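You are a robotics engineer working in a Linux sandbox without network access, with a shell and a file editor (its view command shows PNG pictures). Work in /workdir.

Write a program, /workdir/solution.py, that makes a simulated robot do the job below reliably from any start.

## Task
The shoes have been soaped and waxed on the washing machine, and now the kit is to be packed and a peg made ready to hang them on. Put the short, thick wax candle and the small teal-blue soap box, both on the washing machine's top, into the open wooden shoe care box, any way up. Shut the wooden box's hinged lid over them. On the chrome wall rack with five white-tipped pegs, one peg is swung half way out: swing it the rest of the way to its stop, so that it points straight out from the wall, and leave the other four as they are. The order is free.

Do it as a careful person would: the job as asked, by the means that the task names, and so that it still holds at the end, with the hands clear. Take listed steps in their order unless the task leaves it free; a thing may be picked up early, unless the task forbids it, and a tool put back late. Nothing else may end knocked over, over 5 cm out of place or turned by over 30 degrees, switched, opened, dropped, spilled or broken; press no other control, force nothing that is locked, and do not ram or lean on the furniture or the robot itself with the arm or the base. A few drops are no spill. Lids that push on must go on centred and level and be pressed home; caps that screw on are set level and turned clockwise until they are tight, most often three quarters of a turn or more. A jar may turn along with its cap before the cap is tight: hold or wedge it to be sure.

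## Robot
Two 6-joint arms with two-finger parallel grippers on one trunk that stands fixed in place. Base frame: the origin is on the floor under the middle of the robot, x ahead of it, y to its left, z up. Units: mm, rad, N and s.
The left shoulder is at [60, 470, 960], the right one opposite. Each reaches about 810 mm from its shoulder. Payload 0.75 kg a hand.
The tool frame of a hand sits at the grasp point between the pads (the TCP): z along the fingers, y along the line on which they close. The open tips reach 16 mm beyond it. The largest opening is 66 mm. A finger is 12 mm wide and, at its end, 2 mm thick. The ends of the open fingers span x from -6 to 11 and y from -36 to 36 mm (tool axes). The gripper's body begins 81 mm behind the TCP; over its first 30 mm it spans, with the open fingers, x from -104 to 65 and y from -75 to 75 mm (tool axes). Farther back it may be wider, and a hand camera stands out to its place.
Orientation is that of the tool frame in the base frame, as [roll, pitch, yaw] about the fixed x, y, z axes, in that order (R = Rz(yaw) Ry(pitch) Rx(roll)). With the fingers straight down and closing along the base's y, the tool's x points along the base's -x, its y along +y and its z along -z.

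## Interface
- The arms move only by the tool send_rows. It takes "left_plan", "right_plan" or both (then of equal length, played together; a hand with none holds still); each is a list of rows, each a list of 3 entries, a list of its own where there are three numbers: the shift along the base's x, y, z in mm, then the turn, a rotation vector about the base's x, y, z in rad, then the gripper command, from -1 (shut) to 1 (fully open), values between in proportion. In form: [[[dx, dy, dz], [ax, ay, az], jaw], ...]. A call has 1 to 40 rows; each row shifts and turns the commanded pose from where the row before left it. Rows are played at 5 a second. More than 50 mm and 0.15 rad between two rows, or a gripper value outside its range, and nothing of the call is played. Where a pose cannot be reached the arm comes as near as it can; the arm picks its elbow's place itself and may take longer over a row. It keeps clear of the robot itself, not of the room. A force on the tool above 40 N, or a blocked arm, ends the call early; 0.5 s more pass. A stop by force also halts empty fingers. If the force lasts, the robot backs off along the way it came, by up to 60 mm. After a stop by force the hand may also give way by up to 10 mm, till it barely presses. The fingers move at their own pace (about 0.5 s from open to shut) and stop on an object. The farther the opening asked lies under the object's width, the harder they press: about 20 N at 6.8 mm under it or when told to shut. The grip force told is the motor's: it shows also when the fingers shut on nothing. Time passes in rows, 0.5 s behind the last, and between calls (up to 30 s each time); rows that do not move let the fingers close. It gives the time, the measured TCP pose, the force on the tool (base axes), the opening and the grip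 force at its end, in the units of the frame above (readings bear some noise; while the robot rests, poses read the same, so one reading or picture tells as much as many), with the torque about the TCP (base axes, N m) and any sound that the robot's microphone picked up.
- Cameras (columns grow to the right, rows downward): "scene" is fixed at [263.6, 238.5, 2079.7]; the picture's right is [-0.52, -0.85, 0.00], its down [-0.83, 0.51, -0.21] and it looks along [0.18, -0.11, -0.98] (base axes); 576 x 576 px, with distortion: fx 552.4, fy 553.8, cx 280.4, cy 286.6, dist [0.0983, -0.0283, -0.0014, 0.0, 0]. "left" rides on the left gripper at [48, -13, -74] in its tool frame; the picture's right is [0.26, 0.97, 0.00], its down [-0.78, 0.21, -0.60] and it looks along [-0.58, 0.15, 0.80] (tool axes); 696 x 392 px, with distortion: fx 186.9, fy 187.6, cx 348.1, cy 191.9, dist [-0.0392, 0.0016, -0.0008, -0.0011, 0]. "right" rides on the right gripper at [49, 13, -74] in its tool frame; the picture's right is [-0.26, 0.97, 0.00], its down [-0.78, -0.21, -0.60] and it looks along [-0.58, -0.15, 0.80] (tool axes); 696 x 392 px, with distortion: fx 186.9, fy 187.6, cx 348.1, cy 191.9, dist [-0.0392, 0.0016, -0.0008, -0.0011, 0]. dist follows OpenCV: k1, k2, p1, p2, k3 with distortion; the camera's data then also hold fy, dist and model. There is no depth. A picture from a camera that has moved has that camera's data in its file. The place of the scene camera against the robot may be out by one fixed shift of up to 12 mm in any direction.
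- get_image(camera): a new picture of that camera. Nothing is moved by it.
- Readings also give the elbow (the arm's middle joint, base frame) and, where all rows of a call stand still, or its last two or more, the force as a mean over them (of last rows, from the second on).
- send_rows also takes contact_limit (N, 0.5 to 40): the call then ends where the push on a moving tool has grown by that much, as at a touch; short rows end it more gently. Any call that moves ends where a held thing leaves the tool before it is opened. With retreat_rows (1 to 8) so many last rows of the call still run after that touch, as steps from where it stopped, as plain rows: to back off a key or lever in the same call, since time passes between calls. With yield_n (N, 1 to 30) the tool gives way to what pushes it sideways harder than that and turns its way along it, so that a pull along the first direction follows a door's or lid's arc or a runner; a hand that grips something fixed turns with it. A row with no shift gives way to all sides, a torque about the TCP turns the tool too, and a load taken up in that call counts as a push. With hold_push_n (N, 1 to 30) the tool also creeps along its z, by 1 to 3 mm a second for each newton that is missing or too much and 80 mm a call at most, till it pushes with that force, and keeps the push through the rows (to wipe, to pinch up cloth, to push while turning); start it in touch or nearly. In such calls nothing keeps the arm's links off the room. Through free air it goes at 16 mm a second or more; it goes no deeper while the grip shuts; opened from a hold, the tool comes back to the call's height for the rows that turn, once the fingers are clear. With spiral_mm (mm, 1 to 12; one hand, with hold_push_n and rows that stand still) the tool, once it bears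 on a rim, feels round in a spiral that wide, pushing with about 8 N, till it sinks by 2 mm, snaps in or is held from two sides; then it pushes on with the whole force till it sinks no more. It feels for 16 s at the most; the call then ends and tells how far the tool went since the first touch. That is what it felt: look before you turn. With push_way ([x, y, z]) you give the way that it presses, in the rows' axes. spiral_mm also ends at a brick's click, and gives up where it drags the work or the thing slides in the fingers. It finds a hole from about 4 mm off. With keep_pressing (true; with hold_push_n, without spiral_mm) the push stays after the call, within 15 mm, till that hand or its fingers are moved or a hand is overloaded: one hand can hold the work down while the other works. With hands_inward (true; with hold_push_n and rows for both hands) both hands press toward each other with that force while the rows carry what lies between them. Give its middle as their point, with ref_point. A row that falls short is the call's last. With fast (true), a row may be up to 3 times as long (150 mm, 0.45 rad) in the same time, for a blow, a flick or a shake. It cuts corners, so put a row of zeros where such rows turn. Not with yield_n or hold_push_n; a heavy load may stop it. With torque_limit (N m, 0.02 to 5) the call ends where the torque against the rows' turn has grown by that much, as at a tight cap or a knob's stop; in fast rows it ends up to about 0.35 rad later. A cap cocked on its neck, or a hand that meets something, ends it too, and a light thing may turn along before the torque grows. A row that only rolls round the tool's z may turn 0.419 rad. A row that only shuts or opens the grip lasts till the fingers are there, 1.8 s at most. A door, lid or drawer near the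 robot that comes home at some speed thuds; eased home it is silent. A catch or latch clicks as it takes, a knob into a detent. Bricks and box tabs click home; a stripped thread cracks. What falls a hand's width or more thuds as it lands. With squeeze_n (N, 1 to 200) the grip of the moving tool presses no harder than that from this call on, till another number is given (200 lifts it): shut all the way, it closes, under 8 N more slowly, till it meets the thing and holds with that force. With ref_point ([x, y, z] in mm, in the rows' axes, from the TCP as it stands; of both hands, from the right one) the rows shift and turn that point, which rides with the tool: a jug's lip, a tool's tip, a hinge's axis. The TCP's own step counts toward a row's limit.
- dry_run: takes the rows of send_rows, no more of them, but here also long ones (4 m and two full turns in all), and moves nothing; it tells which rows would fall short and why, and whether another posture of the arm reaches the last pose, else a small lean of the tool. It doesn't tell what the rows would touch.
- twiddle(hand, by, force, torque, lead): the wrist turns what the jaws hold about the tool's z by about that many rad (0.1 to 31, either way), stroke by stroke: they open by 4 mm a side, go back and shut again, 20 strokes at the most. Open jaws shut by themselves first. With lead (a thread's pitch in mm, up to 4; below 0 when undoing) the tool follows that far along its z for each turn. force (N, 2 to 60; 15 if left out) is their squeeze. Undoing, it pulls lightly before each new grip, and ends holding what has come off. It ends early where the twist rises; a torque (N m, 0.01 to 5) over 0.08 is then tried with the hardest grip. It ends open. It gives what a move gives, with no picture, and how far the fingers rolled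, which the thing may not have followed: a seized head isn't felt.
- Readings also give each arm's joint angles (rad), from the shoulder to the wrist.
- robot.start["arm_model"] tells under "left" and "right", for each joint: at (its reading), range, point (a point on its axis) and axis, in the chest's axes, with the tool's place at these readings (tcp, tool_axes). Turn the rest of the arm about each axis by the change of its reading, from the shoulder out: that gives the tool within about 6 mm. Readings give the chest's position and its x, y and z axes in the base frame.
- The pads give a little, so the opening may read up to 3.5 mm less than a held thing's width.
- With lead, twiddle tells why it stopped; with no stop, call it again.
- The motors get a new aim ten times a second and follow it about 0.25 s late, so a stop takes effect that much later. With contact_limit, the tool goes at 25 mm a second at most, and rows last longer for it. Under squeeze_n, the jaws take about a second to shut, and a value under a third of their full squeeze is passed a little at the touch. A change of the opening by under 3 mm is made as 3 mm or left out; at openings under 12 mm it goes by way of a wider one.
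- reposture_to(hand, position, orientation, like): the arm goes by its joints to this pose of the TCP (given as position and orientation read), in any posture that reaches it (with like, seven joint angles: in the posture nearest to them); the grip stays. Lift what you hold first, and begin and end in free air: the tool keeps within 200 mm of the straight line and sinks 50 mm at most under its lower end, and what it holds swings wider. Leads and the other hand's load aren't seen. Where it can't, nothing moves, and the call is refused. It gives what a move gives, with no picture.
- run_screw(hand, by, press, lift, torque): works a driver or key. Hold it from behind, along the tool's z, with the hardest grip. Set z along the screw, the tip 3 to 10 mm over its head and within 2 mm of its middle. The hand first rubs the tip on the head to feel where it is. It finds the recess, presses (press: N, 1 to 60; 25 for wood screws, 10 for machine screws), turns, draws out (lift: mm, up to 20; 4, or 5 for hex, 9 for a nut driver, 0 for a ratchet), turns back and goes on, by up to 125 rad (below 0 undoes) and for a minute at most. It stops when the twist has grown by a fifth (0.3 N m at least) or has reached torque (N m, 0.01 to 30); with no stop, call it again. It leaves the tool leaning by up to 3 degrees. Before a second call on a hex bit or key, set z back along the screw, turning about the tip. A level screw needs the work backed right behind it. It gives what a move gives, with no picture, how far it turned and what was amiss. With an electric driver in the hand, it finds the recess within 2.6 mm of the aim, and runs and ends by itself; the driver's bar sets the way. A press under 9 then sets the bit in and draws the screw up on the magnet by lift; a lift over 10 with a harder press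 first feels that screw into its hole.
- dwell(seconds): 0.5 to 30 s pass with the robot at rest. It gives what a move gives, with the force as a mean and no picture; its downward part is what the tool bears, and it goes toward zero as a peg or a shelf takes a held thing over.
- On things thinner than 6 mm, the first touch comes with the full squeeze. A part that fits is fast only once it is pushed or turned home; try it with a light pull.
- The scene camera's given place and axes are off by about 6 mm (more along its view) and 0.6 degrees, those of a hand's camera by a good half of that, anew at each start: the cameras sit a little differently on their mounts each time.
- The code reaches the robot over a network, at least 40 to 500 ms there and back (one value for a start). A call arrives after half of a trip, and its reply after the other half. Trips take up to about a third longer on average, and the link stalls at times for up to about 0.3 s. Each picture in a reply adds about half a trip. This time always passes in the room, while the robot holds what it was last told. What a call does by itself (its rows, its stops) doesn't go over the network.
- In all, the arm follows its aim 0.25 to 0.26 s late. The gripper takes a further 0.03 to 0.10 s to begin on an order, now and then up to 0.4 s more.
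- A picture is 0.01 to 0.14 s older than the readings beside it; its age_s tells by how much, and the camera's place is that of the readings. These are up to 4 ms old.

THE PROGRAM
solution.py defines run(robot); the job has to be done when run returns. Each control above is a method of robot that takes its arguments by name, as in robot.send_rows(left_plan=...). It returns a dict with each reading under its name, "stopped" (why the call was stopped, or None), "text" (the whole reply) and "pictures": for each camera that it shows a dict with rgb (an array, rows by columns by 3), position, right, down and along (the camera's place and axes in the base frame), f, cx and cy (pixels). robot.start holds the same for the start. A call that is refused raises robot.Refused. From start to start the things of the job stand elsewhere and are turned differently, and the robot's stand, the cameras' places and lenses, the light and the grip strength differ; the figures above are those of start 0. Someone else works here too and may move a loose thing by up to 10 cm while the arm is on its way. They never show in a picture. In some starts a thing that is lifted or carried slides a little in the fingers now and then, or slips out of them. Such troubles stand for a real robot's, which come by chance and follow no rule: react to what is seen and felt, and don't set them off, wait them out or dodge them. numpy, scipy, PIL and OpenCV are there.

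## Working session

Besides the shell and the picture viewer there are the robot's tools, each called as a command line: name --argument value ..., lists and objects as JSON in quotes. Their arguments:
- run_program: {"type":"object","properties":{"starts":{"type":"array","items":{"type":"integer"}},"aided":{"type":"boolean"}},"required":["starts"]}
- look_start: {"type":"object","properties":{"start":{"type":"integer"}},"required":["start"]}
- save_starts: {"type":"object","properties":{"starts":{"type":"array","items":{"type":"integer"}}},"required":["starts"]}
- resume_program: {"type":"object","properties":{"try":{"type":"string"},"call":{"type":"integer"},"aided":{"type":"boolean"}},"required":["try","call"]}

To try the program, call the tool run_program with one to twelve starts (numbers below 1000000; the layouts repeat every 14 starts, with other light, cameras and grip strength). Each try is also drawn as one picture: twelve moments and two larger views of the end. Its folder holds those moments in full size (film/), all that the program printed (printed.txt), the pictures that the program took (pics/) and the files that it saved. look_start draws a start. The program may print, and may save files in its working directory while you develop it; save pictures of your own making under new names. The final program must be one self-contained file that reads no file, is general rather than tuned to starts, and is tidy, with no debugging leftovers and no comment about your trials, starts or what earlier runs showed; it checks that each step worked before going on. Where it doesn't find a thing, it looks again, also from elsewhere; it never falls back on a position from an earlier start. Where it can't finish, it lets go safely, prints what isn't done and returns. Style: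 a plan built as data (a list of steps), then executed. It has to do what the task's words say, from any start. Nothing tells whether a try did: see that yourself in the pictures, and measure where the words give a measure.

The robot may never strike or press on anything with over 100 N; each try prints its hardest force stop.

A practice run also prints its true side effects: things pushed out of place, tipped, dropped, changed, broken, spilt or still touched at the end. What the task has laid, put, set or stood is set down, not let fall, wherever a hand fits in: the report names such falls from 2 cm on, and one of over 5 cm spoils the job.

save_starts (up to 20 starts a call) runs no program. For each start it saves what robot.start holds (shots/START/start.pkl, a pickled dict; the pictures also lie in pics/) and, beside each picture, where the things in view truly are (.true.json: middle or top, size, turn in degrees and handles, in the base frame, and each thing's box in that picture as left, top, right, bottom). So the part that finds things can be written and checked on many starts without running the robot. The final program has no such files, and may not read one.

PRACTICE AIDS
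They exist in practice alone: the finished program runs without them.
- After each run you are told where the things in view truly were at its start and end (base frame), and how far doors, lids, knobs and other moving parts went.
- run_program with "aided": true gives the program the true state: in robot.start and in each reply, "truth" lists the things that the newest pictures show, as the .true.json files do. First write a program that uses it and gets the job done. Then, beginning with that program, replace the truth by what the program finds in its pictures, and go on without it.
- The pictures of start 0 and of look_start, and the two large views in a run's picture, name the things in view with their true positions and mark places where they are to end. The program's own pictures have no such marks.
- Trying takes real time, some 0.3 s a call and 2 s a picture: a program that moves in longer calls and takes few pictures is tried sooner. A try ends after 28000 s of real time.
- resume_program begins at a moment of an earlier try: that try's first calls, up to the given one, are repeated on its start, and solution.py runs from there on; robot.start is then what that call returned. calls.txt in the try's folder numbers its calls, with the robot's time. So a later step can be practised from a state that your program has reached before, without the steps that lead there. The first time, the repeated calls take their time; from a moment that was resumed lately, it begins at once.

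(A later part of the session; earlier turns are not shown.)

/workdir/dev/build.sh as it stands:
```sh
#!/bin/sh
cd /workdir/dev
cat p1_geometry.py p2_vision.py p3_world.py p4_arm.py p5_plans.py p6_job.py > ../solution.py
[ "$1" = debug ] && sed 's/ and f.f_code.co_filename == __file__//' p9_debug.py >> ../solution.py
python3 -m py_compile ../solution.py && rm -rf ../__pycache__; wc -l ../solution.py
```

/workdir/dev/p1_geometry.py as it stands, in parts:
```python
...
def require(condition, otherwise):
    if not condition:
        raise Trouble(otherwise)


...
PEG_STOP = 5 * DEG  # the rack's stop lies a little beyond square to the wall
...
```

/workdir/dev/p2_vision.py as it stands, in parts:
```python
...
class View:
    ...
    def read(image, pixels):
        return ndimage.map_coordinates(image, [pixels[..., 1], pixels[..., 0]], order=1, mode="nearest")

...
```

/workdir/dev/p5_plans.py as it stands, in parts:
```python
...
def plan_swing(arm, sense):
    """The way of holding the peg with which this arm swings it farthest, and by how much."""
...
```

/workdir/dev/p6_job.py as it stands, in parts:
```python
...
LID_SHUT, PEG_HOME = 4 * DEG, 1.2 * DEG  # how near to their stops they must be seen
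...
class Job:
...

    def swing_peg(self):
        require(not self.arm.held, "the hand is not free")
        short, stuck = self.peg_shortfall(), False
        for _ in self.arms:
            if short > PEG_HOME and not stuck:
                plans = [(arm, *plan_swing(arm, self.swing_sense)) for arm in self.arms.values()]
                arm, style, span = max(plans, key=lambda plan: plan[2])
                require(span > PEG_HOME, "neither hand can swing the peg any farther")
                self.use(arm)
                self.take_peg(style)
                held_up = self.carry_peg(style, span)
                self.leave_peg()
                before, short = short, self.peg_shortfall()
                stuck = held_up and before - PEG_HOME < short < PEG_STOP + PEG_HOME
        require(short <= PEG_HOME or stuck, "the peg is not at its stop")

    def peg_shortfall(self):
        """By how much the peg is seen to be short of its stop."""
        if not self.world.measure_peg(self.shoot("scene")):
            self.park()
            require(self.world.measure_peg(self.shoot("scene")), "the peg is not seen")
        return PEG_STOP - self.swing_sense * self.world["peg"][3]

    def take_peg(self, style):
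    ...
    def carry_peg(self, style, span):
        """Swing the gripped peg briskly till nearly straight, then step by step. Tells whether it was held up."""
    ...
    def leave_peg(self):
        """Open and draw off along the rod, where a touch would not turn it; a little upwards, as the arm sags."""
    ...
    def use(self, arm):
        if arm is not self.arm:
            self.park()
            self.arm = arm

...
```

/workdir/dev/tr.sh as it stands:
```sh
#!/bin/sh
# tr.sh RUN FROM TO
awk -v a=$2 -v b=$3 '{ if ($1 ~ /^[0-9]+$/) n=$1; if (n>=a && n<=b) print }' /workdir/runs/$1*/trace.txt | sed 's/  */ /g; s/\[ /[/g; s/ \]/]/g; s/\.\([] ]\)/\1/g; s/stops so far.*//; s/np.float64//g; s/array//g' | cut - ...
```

```bash
cd /workdir/dev; ./tr.sh 022_start77 80 120; echo; ./tr.sh 022_start74 84 125
```

```text
80 t126 l settle<take_peg 2 [533 175 1164] lag [-1 -1.1 1.2] [-0.1 0.2 -0.2] F [-13 4 -2] w 65.7 
 follow_peg [554.1 137.5 1162.1]
82 t128 l take_peg<swing_peg 4 [555 146 1163] lag [-1.5 -0.1 0.4] [-0 0 -0.6] F [-14 8 -3] w 65.7 
 follow_peg [553.6 138.9 1162.3]
84 t130 l take_peg<swing_peg 3 [572 128 1163] lag [-0.5 1.5 0.4] [0.1 0.1 -0.5] F [-14 8 -4] w 65.7 
85 t131 l set_opening<take_peg 2 [573 127 1162] lag [0.9 0.2 -0.4] [0.3 -0.1 0.2] F [-10 5 -1] w 10.4 
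86 t136 l carry_peg<g 20 [475 -99 1162] lag [-6.7 -6.9 -0.7] [0 -0.3 -0.9] F [-20 16 -0] w 9.4 
87 t136 l creep<carry_peg 2 [475 -101 1162] lag [-6.6 -7 -0.8] [0.1 -0.3 -0.9] F [-19 17 0] w 9.2 
88 t137 l creep<carry_peg 2 [475 -102 1161] lag [-6.7 -7 -0.8] [0.1 -0.3 -0.9] F [-18 19 -0] w 9.2 
89 t138 l creep<carry_peg 2 [474 -104 1161] lag [-6.9 -6.7 -0.8] [-0 -0.4 -0.9] F [-19 18 0] w 9.2 
90 t139 l creep<carry_peg 2 [474 -106 1161] lag [-6.8 -6.7 -0.9] [-0.1 -0.2 -0.8] F [-18 18 0] w 9.2 
91 t140 l creep<carry_peg 2 [474 -106 1161] lag [-6.8 -5.3 -0.9] [-0.1 -0.2 -0.7] F [-19 18 -0] w 9.2 
92 t141 l creep<carry_peg 2 [474 -110 1161] lag [-7 -7.3 -1] [0 -0.2 -0.8] F [-20 16 -1] w 9.2 
93 t142 l creep<carry_peg 2 [474 -112 1161] lag [-7 -6.7 -1.1] [0.2 -0.2 -0.9] F [-20 18 0] w 9.2 
94 t143 l creep<carry_peg 2 [474 -114 1161] lag [-7.4 -7.3 -1] [0.3 -0.3 -1] F [-19 17 -0] w 9.2 
95 t144 l creep<carry_peg 2 [474 -115 1161] lag [-7.1 -6.4 -1.4] [0.3 -0.3 -0.9] F [-18 18 -0] w 9.2 
96 t145 l creep<carry_peg 2 [474 -117 1161] lag [-7.3 -6.7 -1] [0.2 -0.4 -0.9] F [-18 18 0] w 9.2 
97 t146 l creep<carry_peg 2 [474 -120 1161] lag [-7.1 -7.2 -1.2] [0.2 -0.3 -0.9] F [-19 18 0] w 9.2 
98 t147 l creep<carry_peg 2 [474 -121 1161] lag [-7.4 -6.8 -1.1] [0.2 -0.3 -0.9] F [-19 18 -0] w 9.2 
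99 t148 l creep<carry_peg 2 [474 -122 1161] lag [-7.5 -5.5 -1.2] [0.2 -0.3 -0.7] F [-15 16 0] w 9.2 
100 t149 l creep<carry_peg 2 [474 -124 1161] lag [-7.1 -6.2 -1.2] [0.2 -0.2 -0.8] F [-18 18 -0] w 9.2 
101 t150 l creep<carry_peg 2 [474 -126 1161] lag [-7.3 -6.2 -1.3] [0.3 -0.1 -0.7] F [-19 18 -1] w 9.2 
102 t151 l creep<carry_peg 2 [474 -129 1161] lag [-7.4 -7.1 -1.2] [0.2 -0.2 -0.9] F [-21 17 0] w 9.2 
103 t152 l creep<carry_peg 2 [474 -131 1161] lag [-7.7 -7.6 -1.5] [0.2 -0.1 -1] F [-20 18 -0] w 9.2 
104 t153 l creep<carry_peg 2 [474 -132 1161] lag [-7.7 -6.9 -1.4] [0.3 -0.1 -0.9] F [-22 18 1] w 9.2 
105 t154 l creep<carry_peg 2 [475 -135 1161] lag [-7.5 -7.8 -1.5] [0.3 -0.1 -0.9] F [-21 18 0] w 9.2 
106 t155 l creep<carry_peg 2 [475 -136 1161] lag [-7.6 -6.6 -1.5] [0.2 -0.1 -0.8] F [-20 18 -0] w 9.2 
107 t156 l creep<carry_peg 2 [475 -137 1161] lag [-7.8 -5.7 -1.5] [0.2 -0.1 -0.7] F [-20 18 -0] w 9.2 
108 t157 l creep<carry_peg 2 [475 -139 1161] lag [-7.7 -5.8 -1.5] [0.1 -0 -0.6] F [-20 18 0] w 9.2 
109 t158 l creep<carry_peg 2 [475 -141 1161] lag [-7.8 -6.5 -1.1] [0.1 0 -0.7] F [-20 19 -0] w 9.2 
110 t159 l creep<carry_peg 2 [475 -143 1161] lag [-7.8 -6.5 -1.2] [0.1 0 -0.5] F [-20 17 0] w 9.2 
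 carry_peg (False, ([458 , -147 , 1162.3]), (7.0))
111 t162 l set_opening<leave_peg 2 [475 -143 1161] lag [-7.9 -6.6 -1] [0 0.1 -0.6] F [-4 5 -2] w 65.9 
112 t163 l leave_peg<swing_peg 3 [471 -147 1143] lag [16.1 -1.7 -31.8] [1.8 1.3 0.5] F [20 -20 -3] w 65.9 
113 t165 l leave_peg<swing_peg 5 [431 -151 1177] lag [0.7 -2.1 2.9] [0.1 -0.5 0.3] F [18 -21 -2] w 65.9 
114 t166 l leave_peg<swing_peg 5 [379 -153 1177] lag [-1.4 1.7 3] [-0 -0.1 -0.2] F [12 -19 -2] w 65.9 
 follow_peg [466.3 -125.6 1162.1]
 measure_peg (True, ([466.1, -126.1, 1162.2]), (4.5), -1, None)
116 t171 l travel<park 19 [298 478 1190] lag [-1.8 7.6 31.8] [-3.3 0.7 -0.9] F [13 -1 9] w 65.9 

84 t129 l shut_lid<_attempt2 6 [452 255 1041] lag [0.3 -1.1 -22.7] [1.3 2.7 0.1] F [1 -1 -8] w 0.0 
85 t130 l set_opening<shut_lid 2 [452 256 1042] lag [0.5 -0.5 -10.4] [0.6 1.4 0.1] F [3 -2 -5] w 65.9 
86 t133 l travel<lookouts 8 [324 349 1219] lag [4.3 -1 4.1] [-0.7 0.6 -0] F [6 -4 3] w 65.9 
 find_lid (True, (-2.8))
 follow_peg [562.2 146.7 1169.3]
 measure_peg (True, ([562.3, 146.7, 1169.3]), (-45.0), -1, None)
89 t139 l travel<take_peg 18 [469 161 1178] lag [-0.6 3.8 8] [-0.2 0.7 -0.5] F [0 -1 6] w 65.9 
 follow_peg [555.8 135.9 1165.1]
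91 t142 l take_peg<swing_peg 5 [503 134 1160] lag [-3.6 -0.2 -4.8] [1 0.4 -0.9] F [-11 9 -2] w 65.9 
92 t142 l settle<take_peg 2 [508 134 1165] lag [0.8 -0.5 0.1] [-0.2 0.3 -0.1] F [-9 11 -2] w 65.9 
 follow_peg [555.5 134.9 1165.1]
94 t145 l take_peg<swing_peg 4 [544 123 1164] lag [0.2 -0.2 -0.9] [-0.3 0.2 0] F [-13 10 -2] w 65.9 
 follow_peg [556.8 135.4 1165.3]
96 t147 l take_peg<swing_peg 4 [571 115 1165] lag [-0.4 -0.9 -0.2] [-0.2 0.1 0] F [-13 10 -3] w 65.9 
97 t148 l set_opening<take_peg 2 [572 115 1165] lag [0.5 -0.6 -0.5] [1.2 -0.4 0] F [-10 8 0] w 9.7 
98 t153 l carry_peg<g 20 [479 -101 1165] lag [4.7 3.2 -0.1] [1.6 -1 0.8] F [-12 21 0] w 9.7 
99 t154 l creep<carry_peg 2 [479 -103 1165] lag [4.5 2.8 0] [1.6 -1.1 0.6] F [-11 20 0] w 9.7 
100 t155 l creep<carry_peg 2 [479 -104 1165] lag [4.5 3.5 -0.3] [1.6 -1.1 0.7] F [-10 21 0] w 9.7 
101 t156 l creep<carry_peg 2 [478 -107 1165] lag [4.4 2.5 -0.3] [1.6 -1.2 0.7] F [-11 22 0] w 9.7 
102 t157 l creep<carry_peg 2 [479 -110 1165] lag [4.6 1.9 -0.1] [1.5 -1.3 0.7] F [-7 14 1] w 9.7 
103 t158 l creep<carry_peg 2 [479 -111 1165] lag [4.7 2.5 -0.2] [1.4 -1.4 0.7] F [-12 21 0] w 9.7 
104 t160 l creep<carry_peg 2 [479 -113 1165] lag [4.6 2.2 -0.3] [1.4 -1.4 0.8] F [-9 18 -0] w 9.7 
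105 t161 l creep<carry_peg 2 [479 -114 1165] lag [4.9 2.8 0] [1.6 -1.4 0.7] F [-10 20 -0] w 9.7 
106 t162 l creep<carry_peg 2 [479 -116 1165] lag [4.8 3.1 -0.1] [1.5 -1.3 0.7] F [-10 22 0] w 9.7 
107 t163 l creep<carry_peg 2 [479 -117 1165] lag [4.7 3.5 -0.1] [1.6 -1.2 0.5] F [-11 20 -1] w 9.7 
108 t164 l creep<carry_peg 2 [479 -119 1165] lag [4.8 3.6 -0.1] [1.5 -1.2 0.5] F [-11 21 -1] w 9.7 
109 t165 l creep<carry_peg 2 [479 -121 1165] lag [4.8 3.8 0.1] [1.5 -1.1 0.5] F [-10 21 1] w 9.7 
110 t166 l creep<carry_peg 2 [479 -124 1165] lag [5.1 2.4 0.1] [1.5 -1.1 0.4] F [-11 21 -0] w 9.7 
111 t167 l creep<carry_peg 2 [479 -125 1166] lag [5.1 3 0.3] [1.4 -1.1 0.4] F [-10 22 0] w 9.7 
112 t168 l creep<carry_peg 2 [479 -127 1166] lag [4.8 3.6 0.4] [1.3 -1.2 0.6] F [-10 21 1] w 9.7 
113 t169 l creep<carry_peg 2 [479 -129 1166] lag [4.9 3.4 0.2] [1.2 -1.1 0.6] F [-10 23 -0] w 9.7 
114 t170 l creep<carry_peg 2 [480 -130 1166] lag [5.2 3.4 0.4] [1.2 -1.1 0.7] F [-9 22 -1] w 9.7 
115 t172 l creep<carry_peg 2 [480 -132 1166] lag [5.3 3.5 0.5] [1.1 -1.1 0.8] F [-5 15 2] w 9.4 
116 t172 l creep<carry_peg 2 [480 -134 1166] lag [5.5 4 0.4] [1 -1.1 0.8] F [-13 28 -1] w 9.4 
117 t174 l creep<carry_peg 2 [480 -134 1166] lag [5.6 5.5 0.3] [1.5 -1.4 1.4] F [-0 -6 2] w 9.4 stopped in row 2 (left hand): the force on the tool passed its limit at 40 N (the readings are
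 carry_peg (True, ([454.8, -131.7, 1165.3]), (3.2))
118 t175 l set_opening<leave_peg 2 [480 -135 1165] lag [-0.5 -0.8 -1] [-0.2 0.3 -0.3] F [-0 2 -0] w 65.9 
119 t177 l leave_peg<swing_peg 3 [464 -141 1159] lag [4.1 -5.6 -18.3] [1.2 0.6 0.2] F [13 -26 -1] w 65.9 
120 t178 l leave_peg<swing_peg 4 [435 -137 1180] lag [-0.4 0.1 2.7] [-0.2 -0.1 -0.4] F [11 -25 1] w 65.9 
121 t180 l leave_peg<swing_peg 5 [384 -141 1179] lag [-0.9 -1.3 2.1] [0.1 -0.2 0.2] F [10 -26 2] w 65.9 
 follow_peg [461.1 -130.8 1165.4]
 measure_peg (True, ([460.9, -130.8, 1165.4]), (5.2), -1, None)
123 t186 l travel<park 24 [302 482 1190] lag [1.5 11.5 31.6] [3 1.5 0.9] F [12 -1 10] w 65.9 
```

```bash
cd /workdir/dev; cat > /tmp/e30.py <<'E'
def sub(f,a,b):
    s=open(f).read(); assert s.count(a)==1,(f,a,s.count(a)); open(f,'w').write(s.replace(a,b))
s=open('p6_job.py').read()
a=s.index("    def swing_peg(self):"); b=s.index("    def peg_shortfall(self):")
s=s[:a]+'''    def swing_peg(self):
        """Swing the peg till its stop is both felt and seen. Where one hand's reach ends, the other takes over."""
        require(not self.arm.held, "the hand is not free")
        short = self.peg_shortfall()
        for _ in self.arms:
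            plans = [(arm, *plan_swing(arm, self.swing_sense)) for arm in self.arms.values()]
            arm, style, span = max(plans, key=lambda plan: plan[2])
            if span <= PEG_HOME:
                break
            self.use(arm)
            self.take_peg(style)
            held_up = self.carry_peg(style, span)
            self.leave_peg()
            before, short = short, self.peg_shortfall()
            goes_no_farther = before - PEG_HOME < short < PEG_STOP + PEG_HOME
            if held_up and (short <= PEG_HOME or goes_no_farther):
                return
        require(short <= PEG_HOME, "the peg is not at its stop")

'''+s[b:]
open('p6_job.py','w').write(s)
E
python3 /tmp/e30.py; ./build.sh debug
```

```text
1601 ../solution.py
```

run_program --starts '[77,81,82,83,84,85,86,87]'

```text
start 77: the program ran to its end; ended at 223 s after 162 calls; force stops 0; side effects: none; picture: runs/023_start77/film.png
truly, at the start (base frame, mm): pillar candle middle [387.0, 312.0, 875.0], turned -107.0 degrees; shoe care box middle [420.0, 135.0, 910.0], turned -180.0 degrees; laundry soap box middle [477.0, 282.0, 880.0], turned 98.0 degrees; shoe care box lid middle [420.0, 40.0, 1046.0], turned to 100.0 degrees (shut 0.0, open 100.0); second towel arm middle [704.0, 6.0, 1165.0], turned to 45.0 degrees (shut 0.0, open 95.0); floor rag middle [420.0, 499.0, 862.0], its own corners [[423.0, 526.0, 853.0], [490.0, 408.0, 853.0], [287.0, 513.0, 855.0], [466.0, 619.0, 856.0]], 55% lying open; water heater knob middle [630.0, -360.0, 1230.0], turned to 0.0 degrees (shut 0.0, open 130.0); washing machine program dial middle [256.0, 385.0, 776.0], turned to 0.0 degrees (shut 0.0, open 315.0); washing machine soap drawer middle [347.0, 566.0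, 770.0], slid to 0.0 (shut 0.0, open 200.0)
truly, at the end (base frame, mm): shoe care box middle [420.0, 135.0, 910.0], turned -180.0 degrees; shoe care box lid middle [420.0, 136.0, 974.0], turned to -0.0 degrees (shut 0.0, open 100.0); second towel arm middle [661.0, -113.0, 1165.0], turned to 95.0 degrees (shut 0.0, open 95.0); floor rag middle [420.0, 499.0, 862.0], its own corners [[423.0, 526.0, 853.0], [490.0, 408.0, 853.0], [287.0, 513.0, 855.0], [466.0, 619.0, 856.0]], 55% lying open; water heater knob middle [630.0, -360.0, 1230.0], turned to 0.0 degrees (shut 0.0, open 130.0); washing machine program dial middle [256.0, 385.0, 776.0], turned to 0.0 degrees (shut 0.0, open 315.0); washing machine soap drawer middle [347.0, 566.0, 770.0], slid to 0.0 (shut 0.0, open 200.0)
truly, parts that move: shoe care box lid turns from 0 (shut) to 100 (open) degrees: 100 at the start, -0 to 100 on the way, -0 at the end; second towel arm turns from 0 (shut) to 95 (open) degrees: 45 at the start, 45 to 95 on the way, 95 at the end; water heater knob turns from 0 (shut) to 130 (open) degrees: 0 at the start, 0 to 0 on the way, 0 at the end; washing machine program dial turns from 0 (shut) to 315 (open) degrees: 0 at the start, 0 to 0 on the way, 0 at the end; washing machine soap drawer slides from 0 (shut) to 200 (open) mm: 0 at the start, 0 to 0 on the way, 0 at the end; lowest towel arm turns from 0 (shut) to 95 (open) degrees: 0 at the start, 0 to 0 on the way, 0 at the end; middle towel arm turns from 0 (shut) to 95 (open) degrees: 0 at the start, 0 to 0 on the way, 0 at the end; fourth towel arm turns from 0 (shut) to 95 (open) degrees: 0 at the start, 0 to 0 on the way, 0 at the end
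Trouble: the soap is no longer under the hand.
  at call 11
All done.

start 81: the program ran to its end; ended at 228 s after 143 calls; force stops 0; side effects: none; picture: runs/023_start81/film.png
truly, at the start (base frame, mm): pillar candle middle [342.0, 358.0, 875.0], turned -106.0 degrees; shoe care box middle [406.0, 225.0, 910.0], turned -3.0 degrees; laundry soap box middle [477.0, 387.0, 880.0], turned -24.0 degrees; shoe care box lid middle [412.0, 319.0, 1046.0], turned to 100.0 degrees (shut 0.0, open 100.0); second towel arm middle [704.0, 56.0, 1165.0], turned to 45.0 degrees (shut 0.0, open 95.0); floor rag middle [420.0, 549.0, 862.0], its own corners [[423.0, 576.0, 853.0], [490.0, 458.0, 853.0], [287.0, 563.0, 855.0], [466.0, 669.0, 856.0]], 55% lying open; spark button middle [640.0, -440.0, 1230.0], slid to -0.0 (shut 0.0, open 3.0); water heater knob middle [630.0, -310.0, 1230.0], turned to 0.0 degrees (shut 0.0, open 130.0); washing machine program dial middle [256.0, 435.0, 776.0], turned to 0.0 degrees (shut 0.0, open 315.0); washing machine soap drawer middle [347.0, 616.0, 770.0], slid to 0.0 (shut 0.0, open 200.0)
truly, at the end (base frame, mm): shoe care box middle [406.0, 225.0, 910.0], turned -3.0 degrees; shoe care box lid middle [406.0, 224.0, 974.0], turned to -0.0 degrees (shut 0.0, open 100.0); second towel arm middle [661.0, -63.0, 1165.0], turned to 95.0 degrees (shut 0.0, open 95.0); floor rag middle [420.0, 549.0, 862.0], its own corners [[423.0, 576.0, 853.0], [490.0, 458.0, 853.0], [287.0, 563.0, 855.0], [466.0, 669.0, 856.0]], 55% lying open; spark button middle [640.0, -440.0, 1230.0], slid to -0.0 (shut 0.0, open 3.0); water heater knob middle [630.0, -310.0, 1230.0], turned to 0.0 degrees (shut 0.0, open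 130.0); washing machine program dial middle [256.0, 435.0, 776.0], turned to 0.0 degrees (shut 0.0, open 315.0)
truly, parts that move: shoe care box lid turns from 0 (shut) to 100 (open) degrees: 100 at the start, -0 to 100 on the way, -0 at the end; second towel arm turns from 0 (shut) to 95 (open) degrees: 45 at the start, 45 to 95 on the way, 95 at the end; spark button slides from 0 (shut) to 3 (open) mm: -0 at the start, -0 to -0 on the way, -0 at the end; water heater knob turns from 0 (shut) to 130 (open) degrees: 0 at the start, 0 to 0 on the way, 0 at the end; washing machine program dial turns from 0 (shut) to 315 (open) degrees: 0 at the start, 0 to 0 on the way, 0 at the end; washing machine soap drawer slides from 0 (shut) to 200 (open) mm: 0 at the start, 0 to 0 on the way, 0 at the end; lowest towel arm turns from 0 (shut) to 95 (open) degrees: 0 at the start, 0 to 0 on the way, 0 at the end; middle towel arm turns from 0 (shut) to 95 (open) degrees: 0 at the start, 0 to 0 on the way, 0 at the end
Trouble: the hand's camera does not show the peg.
  at call 105
All done.

start 82: the program ran to its end; ended at 144 s after 79 calls; force stops 0; side effects: none; picture: runs/023_start82/film.png
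truly, at the start (base frame, mm): pillar candle middle [302.0, 402.0, 875.0], turned 97.0 degrees; shoe care box middle [397.0, 226.0, 910.0], turned -165.0 degrees; laundry soap box middle [392.0, 388.0, 880.0], turned 164.0 degrees; shoe care box lid middle [421.0, 134.0, 1046.0], turned to 100.0 degrees (shut 0.0, open 100.0); second towel arm middle [704.0, 56.0, 1165.0], turned to 45.0 degrees (shut 0.0, open 95.0); floor rag middle [420.0, 549.0, 862.0], its own corners [[423.0, 576.0, 853.0], [490.0, 458.0, 853.0], [287.0, 563.0, 855.0], [466.0, 669.0, 856.0]], 55% lying open; spark button middle [640.0, -440.0, 1230.0], slid to -0.0 (shut 0.0, open 3.0); water heater knob middle [630.0, -310.0, 1230.0], turned to 0.0 degrees (shut 0.0, open 130.0); washing machine program dial middle [256.0, 435.0, 776.0], turned to 0.0 degrees (shut 0.0, open 315.0); washing machine soap drawer middle [347.0, 616.0, 770.0], slid to 0.0 (shut 0.0, open 200.0); washing powder bag middle [664.0, 580.0, 955.0], turned -90.0 degrees
truly, at the end (base frame, mm): shoe care box middle [397.0, 226.0, 910.0], turned -165.0 degrees; shoe care box lid middle [397.0, 227.0, 974.0], turned to -0.0 degrees (shut 0.0, open 100.0); second towel arm middle [704.0, 56.0, 1165.0], turned to 45.0 degrees (shut 0.0, open 95.0); floor rag middle [420.0, 549.0, 862.0], its own corners [[423.0, 576.0, 853.0], [490.0, 458.0, 853.0], [287.0, 563.0, 855.0], [466.0, 669.0, 856.0]], 55% lying open; spark button middle [640.0, -440.0, 1230.0], slid to -0.0 (shut 0.0, open 3.0); water heater knob middle [630.0, -310.0, 1230.0], turned to 0.0 degrees (shut 0.0, open 130.0); washing machine program dial middle [256.0, 435.0, 776.0], turned to 0.0 degrees (shut 0.0, open 315.0); washing machine soap drawer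 middle [347.0, 616.0, 770.0], slid to 0.0 (shut 0.0, open 200.0); washing powder bag middle [664.0, 580.0, 955.0], turned -90.0 degrees
truly, parts that move: shoe care box lid turns from 0 (shut) to 100 (open) degrees: 100 at the start, -0 to 100 on the way, -0 at the end; second towel arm turns from 0 (shut) to 95 (open) degrees: 45 at the start, 45 to 45 on the way, 45 at the end; spark button slides from 0 (shut) to 3 (open) mm: -0 at the start, -0 to -0 on the way, -0 at the end; water heater knob turns from 0 (shut) to 130 (open) degrees: 0 at the start, 0 to 0 on the way, 0 at the end; washing machine program dial turns from 0 (shut) to 315 (open) degrees: 0 at the start, 0 to 0 on the way, 0 at the end; washing machine soap drawer slides from 0 (shut) to 200 (open) mm: 0 at the start, 0 to 0 on the way, 0 at the end; washing machine start button slides from 0 (shut) to 2 (open) mm: -0 at the start, -0 to -0 on the way, -0 at the end; lowest towel arm turns from 0 (shut) to 95 (open) degrees: 0 at the start, 0 to 0 on the way, 0 at the end
Trouble: the hand's camera does not show the peg.
  at call 76
Trouble: the peg is not at its stop.
  at call 77
Trouble: the peg is not at its stop.
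  at call 78
Not done: swing the peg out to its stop.

start 83: the program ran to its end; ended at 222 s after 135 calls; force stops 1, the hardest at 40 N; side effects: none; picture: runs/023_start83/film.png
truly, at the start (base frame, mm): pillar candle middle [312.0, 346.0, 875.0], turned 57.0 degrees; shoe care box middle [385.0, 220.0, 910.0], turned 180.0 degrees; laundry soap box middle [428.0, 340.0, 880.0], turned 4.0 degrees; shoe care box lid middle [385.0, 125.0, 1046.0], turned to 100.0 degrees (shut 0.0, open 100.0); second towel arm middle [704.0, 56.0, 1165.0], turned to 45.0 degrees (shut 0.0, open 95.0); floor rag middle [420.0, 549.0, 862.0], its own corners [[423.0, 576.0, 853.0], [490.0, 458.0, 853.0], [287.0, 563.0, 855.0], [466.0, 669.0, 856.0]], 55% lying open; water heater knob middle [630.0, -310.0, 1230.0], turned to 0.0 degrees (shut 0.0, open 130.0); washing machine program dial middle [256.0, 435.0, 776.0], turned to 0.0 degrees (shut 0.0, open 315.0); washing machine soap drawer middle [347.0, 616.0, 770.0], slid to 0.0 (shut 0.0, open 200.0); washing powder bag middle [665.0, 580.0, 955.0], turned -90.0 degrees
truly, at the end (base frame, mm): shoe care box middle [385.0, 220.0, 910.0], turned 180.0 degrees; shoe care box lid middle [385.0, 221.0, 974.0], turned to -0.0 degrees (shut 0.0, open 100.0); second towel arm middle [661.0, -63.0, 1165.0], turned to 95.0 degrees (shut 0.0, open 95.0); floor rag middle [420.0, 549.0, 862.0], its own corners [[423.0, 576.0, 853.0], [490.0, 458.0, 853.0], [287.0, 563.0, 855.0], [466.0, 669.0, 856.0]], 55% lying open; water heater knob middle [630.0, -310.0, 1230.0], turned to 0.0 degrees (shut 0.0, open 130.0); washing machine program dial middle [256.0, 435.0, 776.0], turned to 0.0 degrees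 (shut 0.0, open 315.0); washing machine soap drawer middle [347.0, 616.0, 770.0], slid to 0.0 (shut 0.0, open 200.0)
truly, parts that move: shoe care box lid turns from 0 (shut) to 100 (open) degrees: 100 at the start, -0 to 100 on the way, -0 at the end; second towel arm turns from 0 (shut) to 95 (open) degrees: 45 at the start, 45 to 95 on the way, 95 at the end; water heater knob turns from 0 (shut) to 130 (open) degrees: 0 at the start, 0 to 0 on the way, 0 at the end; washing machine program dial turns from 0 (shut) to 315 (open) degrees: 0 at the start, 0 to 0 on the way, 0 at the end; washing machine soap drawer slides from 0 (shut) to 200 (open) mm: 0 at the start, 0 to 0 on the way, 0 at the end; washing machine start button slides from 0 (shut) to 2 (open) mm: -0 at the start, -0 to -0 on the way, -0 at the end; lowest towel arm turns from 0 (shut) to 95 (open) degrees: 0 at the start, 0 to 0 on the way, 0 at the end; middle towel arm turns from 0 (shut) to 95 (open) degrees: 0 at the start, 0 to 0 on the way, 0 at the end
Trouble: the soap is no longer under the hand.
  at call 13
All done.

start 84: the program ran to its end; ended at 192 s after 130 calls; force stops 1, the hardest at 40 N; side effects: none; picture: runs/023_start84/film.png
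truly, at the start (base frame, mm): pillar candle middle [307.0, 389.0, 875.0], turned 138.0 degrees; shoe care box middle [444.0, 251.0, 910.0], turned 176.0 degrees; laundry soap box middle [402.0, 380.0, 880.0], turned -6.0 degrees; shoe care box lid middle [437.0, 157.0, 1046.0], turned to 100.0 degrees (shut 0.0, open 100.0); second towel arm middle [704.0, 56.0, 1165.0], turned to 45.0 degrees (shut 0.0, open 95.0); floor rag middle [420.0, 549.0, 862.0], its own corners [[423.0, 576.0, 853.0], [490.0, 458.0, 853.0], [287.0, 563.0, 855.0], [466.0, 669.0, 856.0]], 55% lying open; washing machine program dial middle [256.0, 435.0, 776.0], turned to 0.0 degrees (shut 0.0, open 315.0); washing machine soap drawer middle [347.0, 616.0, 770.0], slid to 0.0 (shut 0.0, open 200.0); washing powder bag middle [669.0, 580.0, 955.0], turned -90.0 degrees
truly, at the end (base frame, mm): shoe care box middle [444.0, 251.0, 910.0], turned 176.0 degrees; shoe care box lid middle [444.0, 252.0, 974.0], turned to -0.0 degrees (shut 0.0, open 100.0); second towel arm middle [661.0, -63.0, 1165.0], turned to 95.0 degrees (shut 0.0, open 95.0); floor rag middle [420.0, 549.0, 862.0], its own corners [[423.0, 576.0, 853.0], [490.0, 458.0, 853.0], [287.0, 563.0, 855.0], [466.0, 669.0, 856.0]], 55% lying open; washing machine program dial middle [256.0, 435.0, 776.0], turned to 0.0 degrees (shut 0.0, open 315.0)
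truly, parts that move: shoe care box lid turns from 0 (shut) to 100 (open) degrees: 100 at the start, -0 to 100 on the way, -0 at the end; second towel arm turns from 0 (shut) to 95 (open) degrees: 45 at the start, 45 to 95 on the way, 95 at the end; washing machine program dial turns from 0 (shut) to 315 (open) degrees: 0 at the start, 0 to 0 on the way, 0 at the end; washing machine soap drawer slides from 0 (shut) to 200 (open) mm: 0 at the start, 0 to 0 on the way, 0 at the end; lowest towel arm turns from 0 (shut) to 95 (open) degrees: 0 at the start, 0 to 0 on the way, 0 at the end; washing machine power button slides from 0 (shut) to 2 (open) mm: -0 at the start, -0 to -0 on the way, -0 at the end; washing machine start button slides from 0 (shut) to 2 (open) mm: -0 at the start, -0 to -0 on the way, -0 at the end; middle towel arm turns from 0 (shut) to 95 (open) degrees: 0 at the start, 0 to 0 on the way, 0 at the end
All done.

start 85: the program ran to its end; ended at 241 s after 149 calls; force stops 0; side effects: none; picture: runs/023_start85/film.png
truly, at the start (base frame, mm): pillar candle middle [319.0, 379.0, 875.0], turned 157.0 degrees; shoe care box middle [397.0, 220.0, 910.0], turned 180.0 degrees; laundry soap box middle [508.0, 383.0, 880.0], turned 41.0 degrees; shoe care box lid middle [397.0, 125.0, 1046.0], turned to 100.0 degrees (shut 0.0, open 100.0); second towel arm middle [704.0, 56.0, 1165.0], turned to 45.0 degrees (shut 0.0, open 95.0); floor rag middle [420.0, 549.0, 862.0], its own corners [[423.0, 576.0, 853.0], [490.0, 458.0, 853.0], [287.0, 563.0, 855.0], [466.0, 669.0, 856.0]], 55% lying open; spark button middle [640.0, -440.0, 1230.0], slid to -0.0 (shut 0.0, open 3.0); water heater knob middle [630.0, -310.0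, 1230.0], turned to 0.0 degrees (shut 0.0, open 130.0); washing machine program dial middle [256.0, 435.0, 776.0], turned to 0.0 degrees (shut 0.0, open 315.0); washing machine soap drawer middle [347.0, 616.0, 770.0], slid to 0.0 (shut 0.0, open 200.0)
truly, at the end (base frame, mm): shoe care box middle [397.0, 220.0, 910.0], turned 180.0 degrees; shoe care box lid middle [397.0, 221.0, 974.0], turned to -0.0 degrees (shut 0.0, open 100.0); second towel arm middle [661.0, -63.0, 1165.0], turned to 95.0 degrees (shut 0.0, open 95.0); spark button middle [640.0, -440.0, 1230.0], slid to -0.0 (shut 0.0, open 3.0); floor rag middle [420.0, 549.0, 862.0], its own corners [[423.0, 576.0, 853.0], [490.0, 458.0, 853.0], [287.0, 563.0, 855.0], [466.0, 669.0, 856.0]], 55% lying open; water heater knob middle [630.0, -310.0, 1230.0], turned to 0.0 degrees (shut 0.0, open 130.0); washing machine program dial middle [256.0, 435.0, 776.0], turned to 0.0 degrees (shut 0.0, open 315.0); washing machine soap drawer middle [347.0, 616.0, 770.0], slid to 0.0 (shut 0.0, open 200.0)
truly, parts that move: shoe care box lid turns from 0 (shut) to 100 (open) degrees: 100 at the start, -0 to 100 on the way, -0 at the end; second towel arm turns from 0 (shut) to 95 (open) degrees: 45 at the start, 45 to 95 on the way, 95 at the end; spark button slides from 0 (shut) to 3 (open) mm: -0 at the start, -0 to -0 on the way, -0 at the end; water heater knob turns from 0 (shut) to 130 (open) degrees: 0 at the start, 0 to 0 on the way, 0 at the end; washing machine program dial turns from 0 (shut) to 315 (open) degrees: 0 at the start, 0 to 0 on the way, 0 at the end; washing machine soap drawer slides from 0 (shut) to 200 (open) mm: 0 at the start, 0 to 0 on the way, 0 at the end; lowest towel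 arm turns from 0 (shut) to 95 (open) degrees: 0 at the start, 0 to 0 on the way, 0 at the end; middle towel arm turns from 0 (shut) to 95 (open) degrees: 0 at the start, 0 to 0 on the way, 0 at the end
Trouble: the candle slipped out of the fingers.
  at call 45
All done.

start 86: the program ran to its end; ended at 203 s after 132 calls; force stops 0; side effects: none; picture: runs/023_start86/film.png
truly, at the start (base frame, mm): pillar candle middle [408.0, 277.0, 875.0], turned -21.0 degrees; shoe care box middle [420.0, 140.0, 910.0], turned 180.0 degrees; laundry soap box middle [561.0, 295.0, 880.0], turned 106.0 degrees; shoe care box lid middle [420.0, 45.0, 1046.0], turned to 100.0 degrees (shut 0.0, open 100.0); second towel arm middle [704.0, 6.0, 1165.0], turned to 45.0 degrees (shut 0.0, open 95.0); floor rag middle [420.0, 499.0, 862.0], its own corners [[423.0, 526.0, 853.0], [490.0, 408.0, 853.0], [287.0, 513.0, 855.0], [466.0, 619.0, 856.0]], 55% lying open; washing machine program dial middle [256.0, 385.0, 776.0], turned to 0.0 degrees (shut 0.0, open 315.0); washing machine soap drawer middle [347.0, 566.0, 770.0], slid to 0.0 (shut 0.0, open 200.0)
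truly, at the end (base frame, mm): shoe care box middle [420.0, 140.0, 910.0], turned -180.0 degrees; shoe care box lid middle [420.0, 141.0, 974.0], turned to -0.0 degrees (shut 0.0, open 100.0); second towel arm middle [661.0, -113.0, 1165.0], turned to 95.0 degrees (shut 0.0, open 95.0); floor rag middle [420.0, 499.0, 862.0], its own corners [[423.0, 526.0, 853.0], [490.0, 408.0, 853.0], [287.0, 513.0, 855.0], [466.0, 619.0, 856.0]], 55% lying open; water heater knob middle [630.0, -360.0, 1230.0], turned to 0.0 degrees (shut 0.0, open 130.0); washing machine program dial middle [256.0, 385.0, 776.0], turned to 0.0 degrees (shut 0.0, open 315.0); washing machine soap drawer middle [347.0, 566.0, 770.0], slid to 0.0 (shut 0.0, open 200.0)
truly, parts that move: shoe care box lid turns from 0 (shut) to 100 (open) degrees: 100 at the start, -0 to 100 on the way, -0 at the end; second towel arm turns from 0 (shut) to 95 (open) degrees: 45 at the start, 45 to 95 on the way, 95 at the end; washing machine program dial turns from 0 (shut) to 315 (open) degrees: 0 at the start, 0 to 0 on the way, 0 at the end; washing machine soap drawer slides from 0 (shut) to 200 (open) mm: 0 at the start, 0 to 0 on the way, 0 at the end; spark button slides from 0 (shut) to 3 (open) mm: -0 at the start, -0 to -0 on the way, -0 at the end; lowest towel arm turns from 0 (shut) to 95 (open) degrees: 0 at the start, 0 to 0 on the way, 0 at the end; middle towel arm turns from 0 (shut) to 95 (open) degrees: 0 at the start, 0 to 0 on the way, 0 at the end; fourth towel arm turns from 0 (shut) to 95 (open) degrees: 0 at the start, 0 to 0 on the way, 0 at the end
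All done.

start 87: the program ran to its end; ended at 129 s after 82 calls; force stops 0; side effects: none; picture: runs/023_start87/film.png
truly, at the start (base frame, mm): pillar candle middle [304.0, 297.0, 875.0], turned 128.0 degrees; shoe care box middle [456.0, 153.0, 910.0], turned -7.0 degrees; laundry soap box middle [506.0, 289.0, 880.0], turned -11.0 degrees; shoe care box lid middle [467.0, 247.0, 1046.0], turned to 100.0 degrees (shut 0.0, open 100.0); second towel arm middle [704.0, 6.0, 1165.0], turned to 45.0 degrees (shut 0.0, open 95.0); floor rag middle [420.0, 499.0, 862.0], its own corners [[423.0, 526.0, 853.0], [490.0, 408.0, 853.0], [287.0, 513.0, 855.0], [466.0, 619.0, 856.0]], 55% lying open; spark button middle [640.0, -490.0, 1230.0], slid to -0.0 (shut 0.0, open 3.0); water heater knob middle [630.0, -360.0, 1230.0], turned to 0.0 degrees (shut 0.0, open 130.0); washing machine program dial middle [256.0, 385.0, 776.0], turned to 0.0 degrees (shut 0.0, open 315.0); washing machine soap drawer middle [347.0, 566.0, 770.0], slid to 0.0 (shut 0.0, open 200.0)
truly, at the end (base frame, mm): shoe care box middle [456.0, 153.0, 910.0], turned -7.0 degrees; shoe care box lid middle [456.0, 152.0, 974.0], turned to -0.0 degrees (shut 0.0, open 100.0); second towel arm middle [704.0, 6.0, 1165.0], turned to 45.0 degrees (shut 0.0, open 95.0); floor rag middle [420.0, 499.0, 862.0], its own corners [[423.0, 526.0, 853.0], [490.0, 408.0, 853.0], [287.0, 513.0, 855.0], [466.0, 619.0, 856.0]], 55% lying open; spark button middle [640.0, -490.0, 1230.0], slid to -0.0 (shut 0.0, open 3.0); water heater knob middle [630.0, -360.0, 1230.0], turned to 0.0 degrees (shut 0.0, open 130.0); washing machine program dial middle [256.0, 385.0, 776.0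], turned to 0.0 degrees (shut 0.0, open 315.0); washing machine soap drawer middle [347.0, 566.0, 770.0], slid to 0.0 (shut 0.0, open 200.0)
truly, parts that move: shoe care box lid turns from 0 (shut) to 100 (open) degrees: 100 at the start, -0 to 100 on the way, -0 at the end; second towel arm turns from 0 (shut) to 95 (open) degrees: 45 at the start, 45 to 45 on the way, 45 at the end; spark button slides from 0 (shut) to 3 (open) mm: -0 at the start, -0 to -0 on the way, -0 at the end; water heater knob turns from 0 (shut) to 130 (open) degrees: 0 at the start, 0 to 0 on the way, 0 at the end; washing machine program dial turns from 0 (shut) to 315 (open) degrees: 0 at the start, 0 to 0 on the way, 0 at the end; washing machine soap drawer slides from 0 (shut) to 200 (open) mm: 0 at the start, 0 to 0 on the way, 0 at the end; washing machine power button slides from 0 (shut) to 2 (open) mm: -0 at the start, -0 to -0 on the way, -0 at the end; washing machine start button slides from 0 (shut) to 2 (open) mm: -0 at the start, -0 to -0 on the way, -0 at the end
Trouble: the peg is not seen.
  at call 78
Trouble: the peg is not seen.
  at call 80
Trouble: the peg is not seen.
  at call 82
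Not done: swing the peg out to its stop.
```

```bash
cd /workdir/dev; for s in 82 87; do echo == $s; ./tr.sh 023_start$s 1 9; echo ..; ./tr.sh 023_start$s 68 90; done; echo == 81;  ./tr.sh 023_start81 1 9; ./tr.sh 023_start81 98 118
```

```text
== 82
1 LOOK left top855 lid100 box-0.03[413 229] soap-0.03[409 391] candle-0.77[289 391] cpu4
2 LOOK scene top855 lid100 box-0.89[412 230] soap-0.94[409 392] candle-0.72[319 406] cpu5
3 t8 l travel<lookouts 8 [323 349 1207] lag [2.6 -0.6 -7.6] [0 1.1 0.5] F [2 -0 -3] w 66.0 
4 LOOK left top854 lid99 box+0.95[395 224] soap+0.93[390 386] candle-0.00[302 400] cpu5
5 LOOK scene top853 lid100 box+0.89[395 225] soap+0.84[391 386] candle-0.00[302 400] cpu5
6 LOOK left top853 lid100 box+0.95[394 224] soap+0.93[389 387] candle-0.00[302 400] cpu5
7 t11 l travel<lookouts 2 [318 350 1216] lag [-1.2 0.1 0.6] [-0.3 -0.5 -0.2] F [-6 1 -11] w 66.0 
8 LOOK left top853 lid99 box+0.94[394 224] soap+0.93[389 386] candle-0.00[301 400] cpu5
 follow_peg [527.1 190.8 1284]
9 t17 l travel<pick 9 [392 394 990] lag [-2.5 1 6.3] [0.1 -0.9 -0.5] F [1 -1 6] w 66.0 
..
70 t128 l travel<take_peg 16 [431 196 1287] lag [-1.6 0.8 6.3] [-0 -0 -1.1] F [0 1 5] w 66.0 
 follow_peg None
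72 t131 l take_peg<swing_peg 5 [474 182 1278] lag [-2 -3.6 -4.4] [0.3 0.5 -1.1] F [-9 9 -6] w 66.0 
73 t132 l settle<take_peg 2 [476 187 1282] lag [-0.1 1.2 0.2] [0.3 -0 -0] F [-8 9 -6] w 66.0 
 follow_peg None
75 t135 l take_peg<swing_peg 4 [515 178 1282] lag [1.1 0.5 0.3] [0 0 0.4] F [-10 7 -6] w 66.0 
 follow_peg None
TROUBLE in swing_peg ()
 follow_peg None
 follow_peg None
 follow_peg [466.8 166.7 1282.2]
 follow_peg None
 follow_peg None
 follow_peg [720.3 274.7 1282.2]
 measure_peg (True, ([720.2, 275 , 1282.2]), (-91.0), -1, None)
TROUBLE in swing_peg ()
 follow_peg [720.2 275 1282.2]
 measure_peg (True, ([720.2, 275 , 1282.2]), (-91.0), -1, None)
TROUBLE in swing_peg ()
79 t144 l travel<park 20 [306 473 1162] lag [5 3.2 4] [1 0.9 -0] F [7 -2 5] w 66.0 
== 87
1 LOOK left top853 lid100 box+0.91[451 146] soap-0.00[501 283] candle+0.78[300 292] cpu3
2 LOOK scene top853 lid100 box+0.94[451 147] soap-0.88[502 283] candle+0.80[300 291] cpu3
3 LOOK left top853 lid100 box+0.93[452 147] soap-0.00[503 284] candle+0.80[301 292] cpu3
4 t6 l travel<lookouts 9 [323 350 1206] lag [2.7 -0.1 -9.3] [0.5 1.7 0.4] F [2 1 -6] w 66.0 
5 LOOK left top850 lid100 box+0.93[452 150] soap+0.87[504 287] candle-0.00[301 293] cpu4
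6 t8 l travel<lookouts 6 [302 258 1239] lag [2.3 -2.1 -0.8] [1.1 -0.2 0.2] F [7 -3 9] w 66.0 
7 LOOK left top851 lid100 box+0.91[452 150] soap+0.85[503 286] candle-0.00[301 293] cpu4
 follow_peg [798.6 240.8 1262.1]
8 t16 l travel<pick 15 [504 323 974] lag [-9.6 2.4 2.9] [-0.3 -0.2 1] F [-16 4 -2] w 66.0 
9 LOOK left top851 lid100 box+0.90[454 152] soap+0.82[506 290] candle-0.00[301 294] cpu8
..
68 t110 l creep<shut_lid 2 [388 112 999] lag [-4.3 4.2 11.3] [-1.2 -1.3 0.3] F [5 -3 8] w 0.0 
69 t110 l creep<shut_lid 2 [388 113 996] lag [-4.5 4.4 10] [-1.1 -1.3 0.3] F [4 -3 7] w 0.0 
70 t111 l creep<shut_lid 2 [388 112 995] lag [-4.5 4.3 11.6] [-1.2 -1.2 0.2] F [2 -1 6] w 0.0 
71 t112 l creep<shut_lid 2 [388 112 995] lag [-4.3 4.1 13.3] [-1.3 -1.5 0.2] F [11 -12 16] w 0.0 
72 t114 l shut_lid<_attempt2 6 [385 116 1060] lag [-1 1.7 -5] [0.3 0.3 -0.1] F [-14 16 -11] w 0.0 
73 t116 l set_opening<shut_lid 2 [385 115 1060] lag [-0 0.3 -2.5] [0.5 0 0.3] F [-13 15 -9] w 66.0 
74 t118 l travel<lookouts 10 [324 346 1213] lag [3.9 -4.3 -2.5] [0.2 0.9 0.2] F [8 -5 12] w 66.0 
 find_lid (True, (0.4))
 follow_peg [799.9 245.9 1263.4]
 follow_peg None
 follow_peg None
 follow_peg None
 follow_peg None
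 follow_peg None
 follow_peg None
 measure_peg (False, ([800 , 244.7, 1263.4]), (-16.0), -1, None)
77 t122 l travel<park 8 [299 471 1165] lag [-1.3 0.4 5.9] [0.1 -1.5 -0.4] F [-0 -1 5] w 66.0 
 follow_peg [799.9 245.9 1263.4]
 follow_peg None
 follow_peg None
 follow_peg None
 follow_peg None
 follow_peg None
 follow_peg None
 measure_peg (False, ([800 , 244.7, 1263.4]), (-16.0), -1, None)
TROUBLE in swing_peg ()
 follow_peg [799.9 245.9 1263.4]
 follow_peg None
 follow_peg None
 follow_peg None
 follow_peg None
 follow_peg None
 follow_peg None
 measure_peg (False, ([800 , 244.7, 1263.4]), (-16.0), -1, None)
 follow_peg [799.9 245.9 1263.4]
 follow_peg None
 follow_peg None
 follow_peg None
 follow_peg None
 follow_peg None
 follow_peg None
 measure_peg (False, ([800 , 244.7, 1263.4]), (-16.0), -1, None)
TROUBLE in swing_peg ()
 follow_peg [799.9 245.9 1263.4]
 follow_peg None
 follow_peg None
 follow_peg None
 follow_peg None
 follow_peg None
 follow_peg None
 measure_peg (False, ([800 , 244.7, 1263.4]), (-16.0), -1, None)
 follow_peg [799.9 245.9 1263.4]
 follow_peg None
 follow_peg None
 follow_peg None
 follow_peg None
 follow_peg None
 follow_peg None
 measure_peg (False, ([800 , 244.7, 1263.4]), (-16.0), -1, None)
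TROUBLE in swing_peg ()
== 81
1 LOOK left top851 lid100 box+0.92[404 223] soap-0.86[476 385] candle+0.87[341 356] cpu3
2 LOOK scene top851 lid100 box+0.85[405 224] soap-0.90[476 385] candle+0.81[340 356] cpu3
3 LOOK left top852 lid100 box+0.92[404 222] soap-0.86[475 384] candle+0.89[340 356] cpu3
4 t6 l travel<lookouts 9 [322 349 1206] lag [2.7 -0.3 -8.9] [0.6 1.6 0.1] F [2 0 -6] w 65.9 
5 LOOK left top851 lid100 box+0.88[404 224] soap+0.88[477 387] candle+0.82[340 358] cpu3
6 t9 l travel<lookouts 6 [303 258 1241] lag [3.6 -1.7 1.1] [0.7 -0.3 0.5] F [8 -5 12] w 65.9 
7 LOOK left top851 lid100 box+0.83[403 224] soap-0.00[476 387] candle-0.00[340 358] cpu4
 follow_peg [562.8 194.3 1169.6]
8 t16 l travel<pick 11 [434 423 1048] lag [-4.4 2 6.6] [-0.8 -0.9 0.2] F [1 1 7] w 65.9 
9 LOOK left top851 lid100 box+0.91[403 226] soap+0.89[475 388] candle-0.00[339 358] cpu8
99 t167 l travel<take_peg 4 [378 -6 1173] lag [-2.8 0.8 8] [-0.4 -0.3 0.2] F [4 -16 1] w 65.5 
 follow_peg None
101 t169 l take_peg<swing_peg 5 [416 -18 1181] lag [-4.6 8.5 16.2] [-1.5 -0.8 0.2] F [-8 15 -4] w 65.5 
102 t170 l settle<take_peg 3 [421 -27 1165] lag [0.6 0.1 -0.2] [0 0.2 -0.1] F [-8 16 -4] w 65.5 
 follow_peg None
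104 t172 l take_peg<swing_peg 4 [455 -45 1164] lag [0.4 -0.1 -1.4] [0.1 0.3 0] F [-10 16 -3] w 65.5 
 follow_peg None
TROUBLE in swing_peg ()
 follow_peg None
 follow_peg None
 follow_peg None
 follow_peg None
 follow_peg None
 follow_peg None
 follow_peg None
 measure_peg (False, ([458.6, -53.4, 1165.3]), (-0.1), -1, None)
107 t180 l travel<park 22 [307 471 1164] lag [6.4 0.9 5.8] [1.3 0.7 0.5] F [12 -1 8] w 65.5 
 follow_peg [459.3 -51.7 1165.2]
 measure_peg (True, ([459.3, -51.8, 1165.3]), (-0.1), -1, None)
109 t186 l travel<take_peg 22 [381 -4 1169] lag [-0.2 1.7 3.3] [-0 0.5 0.3] F [-2 4 2] w 65.5 
 follow_peg None
111 t188 l take_peg<swing_peg 5 [417 -26 1161] lag [-3.8 -0.4 -4.3] [0.6 0.3 -0.4] F [-9 15 -4] w 65.5 
112 t189 l settle<take_peg 1 [421 -26 1165] lag [-0.2 -0.3 -0.6] [0.3 -0.1 -0.3] F [-9 14 -4] w 65.5 
 follow_peg None
114 t191 l take_peg<swing_peg 4 [455 -43 1165] lag [0.2 -0.6 -0.5] [-0.2 -0.3 0.1] F [-10 17 -3] w 65.5 
 follow_peg [460.1 -51 1166.5]
116 t193 l take_peg<swing_peg 4 [481 -54 1166] lag [0.5 0.2 -0.5] [0.2 0.1 0.1] F [-11 18 -3] w 65.5 
117 t194 l set_opening<take_peg 2 [482 -55 1167] lag [1 -0.6 0.9] [0.1 -0.2 0] F [-7 10 0] w 9.7 
118 t195 l carry_peg<g 1 [482 -55 1167] lag [1.3 -0.5 0.7] [0.2 -0.2 0.1] F [-8 14 -0] w 9.7 
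```

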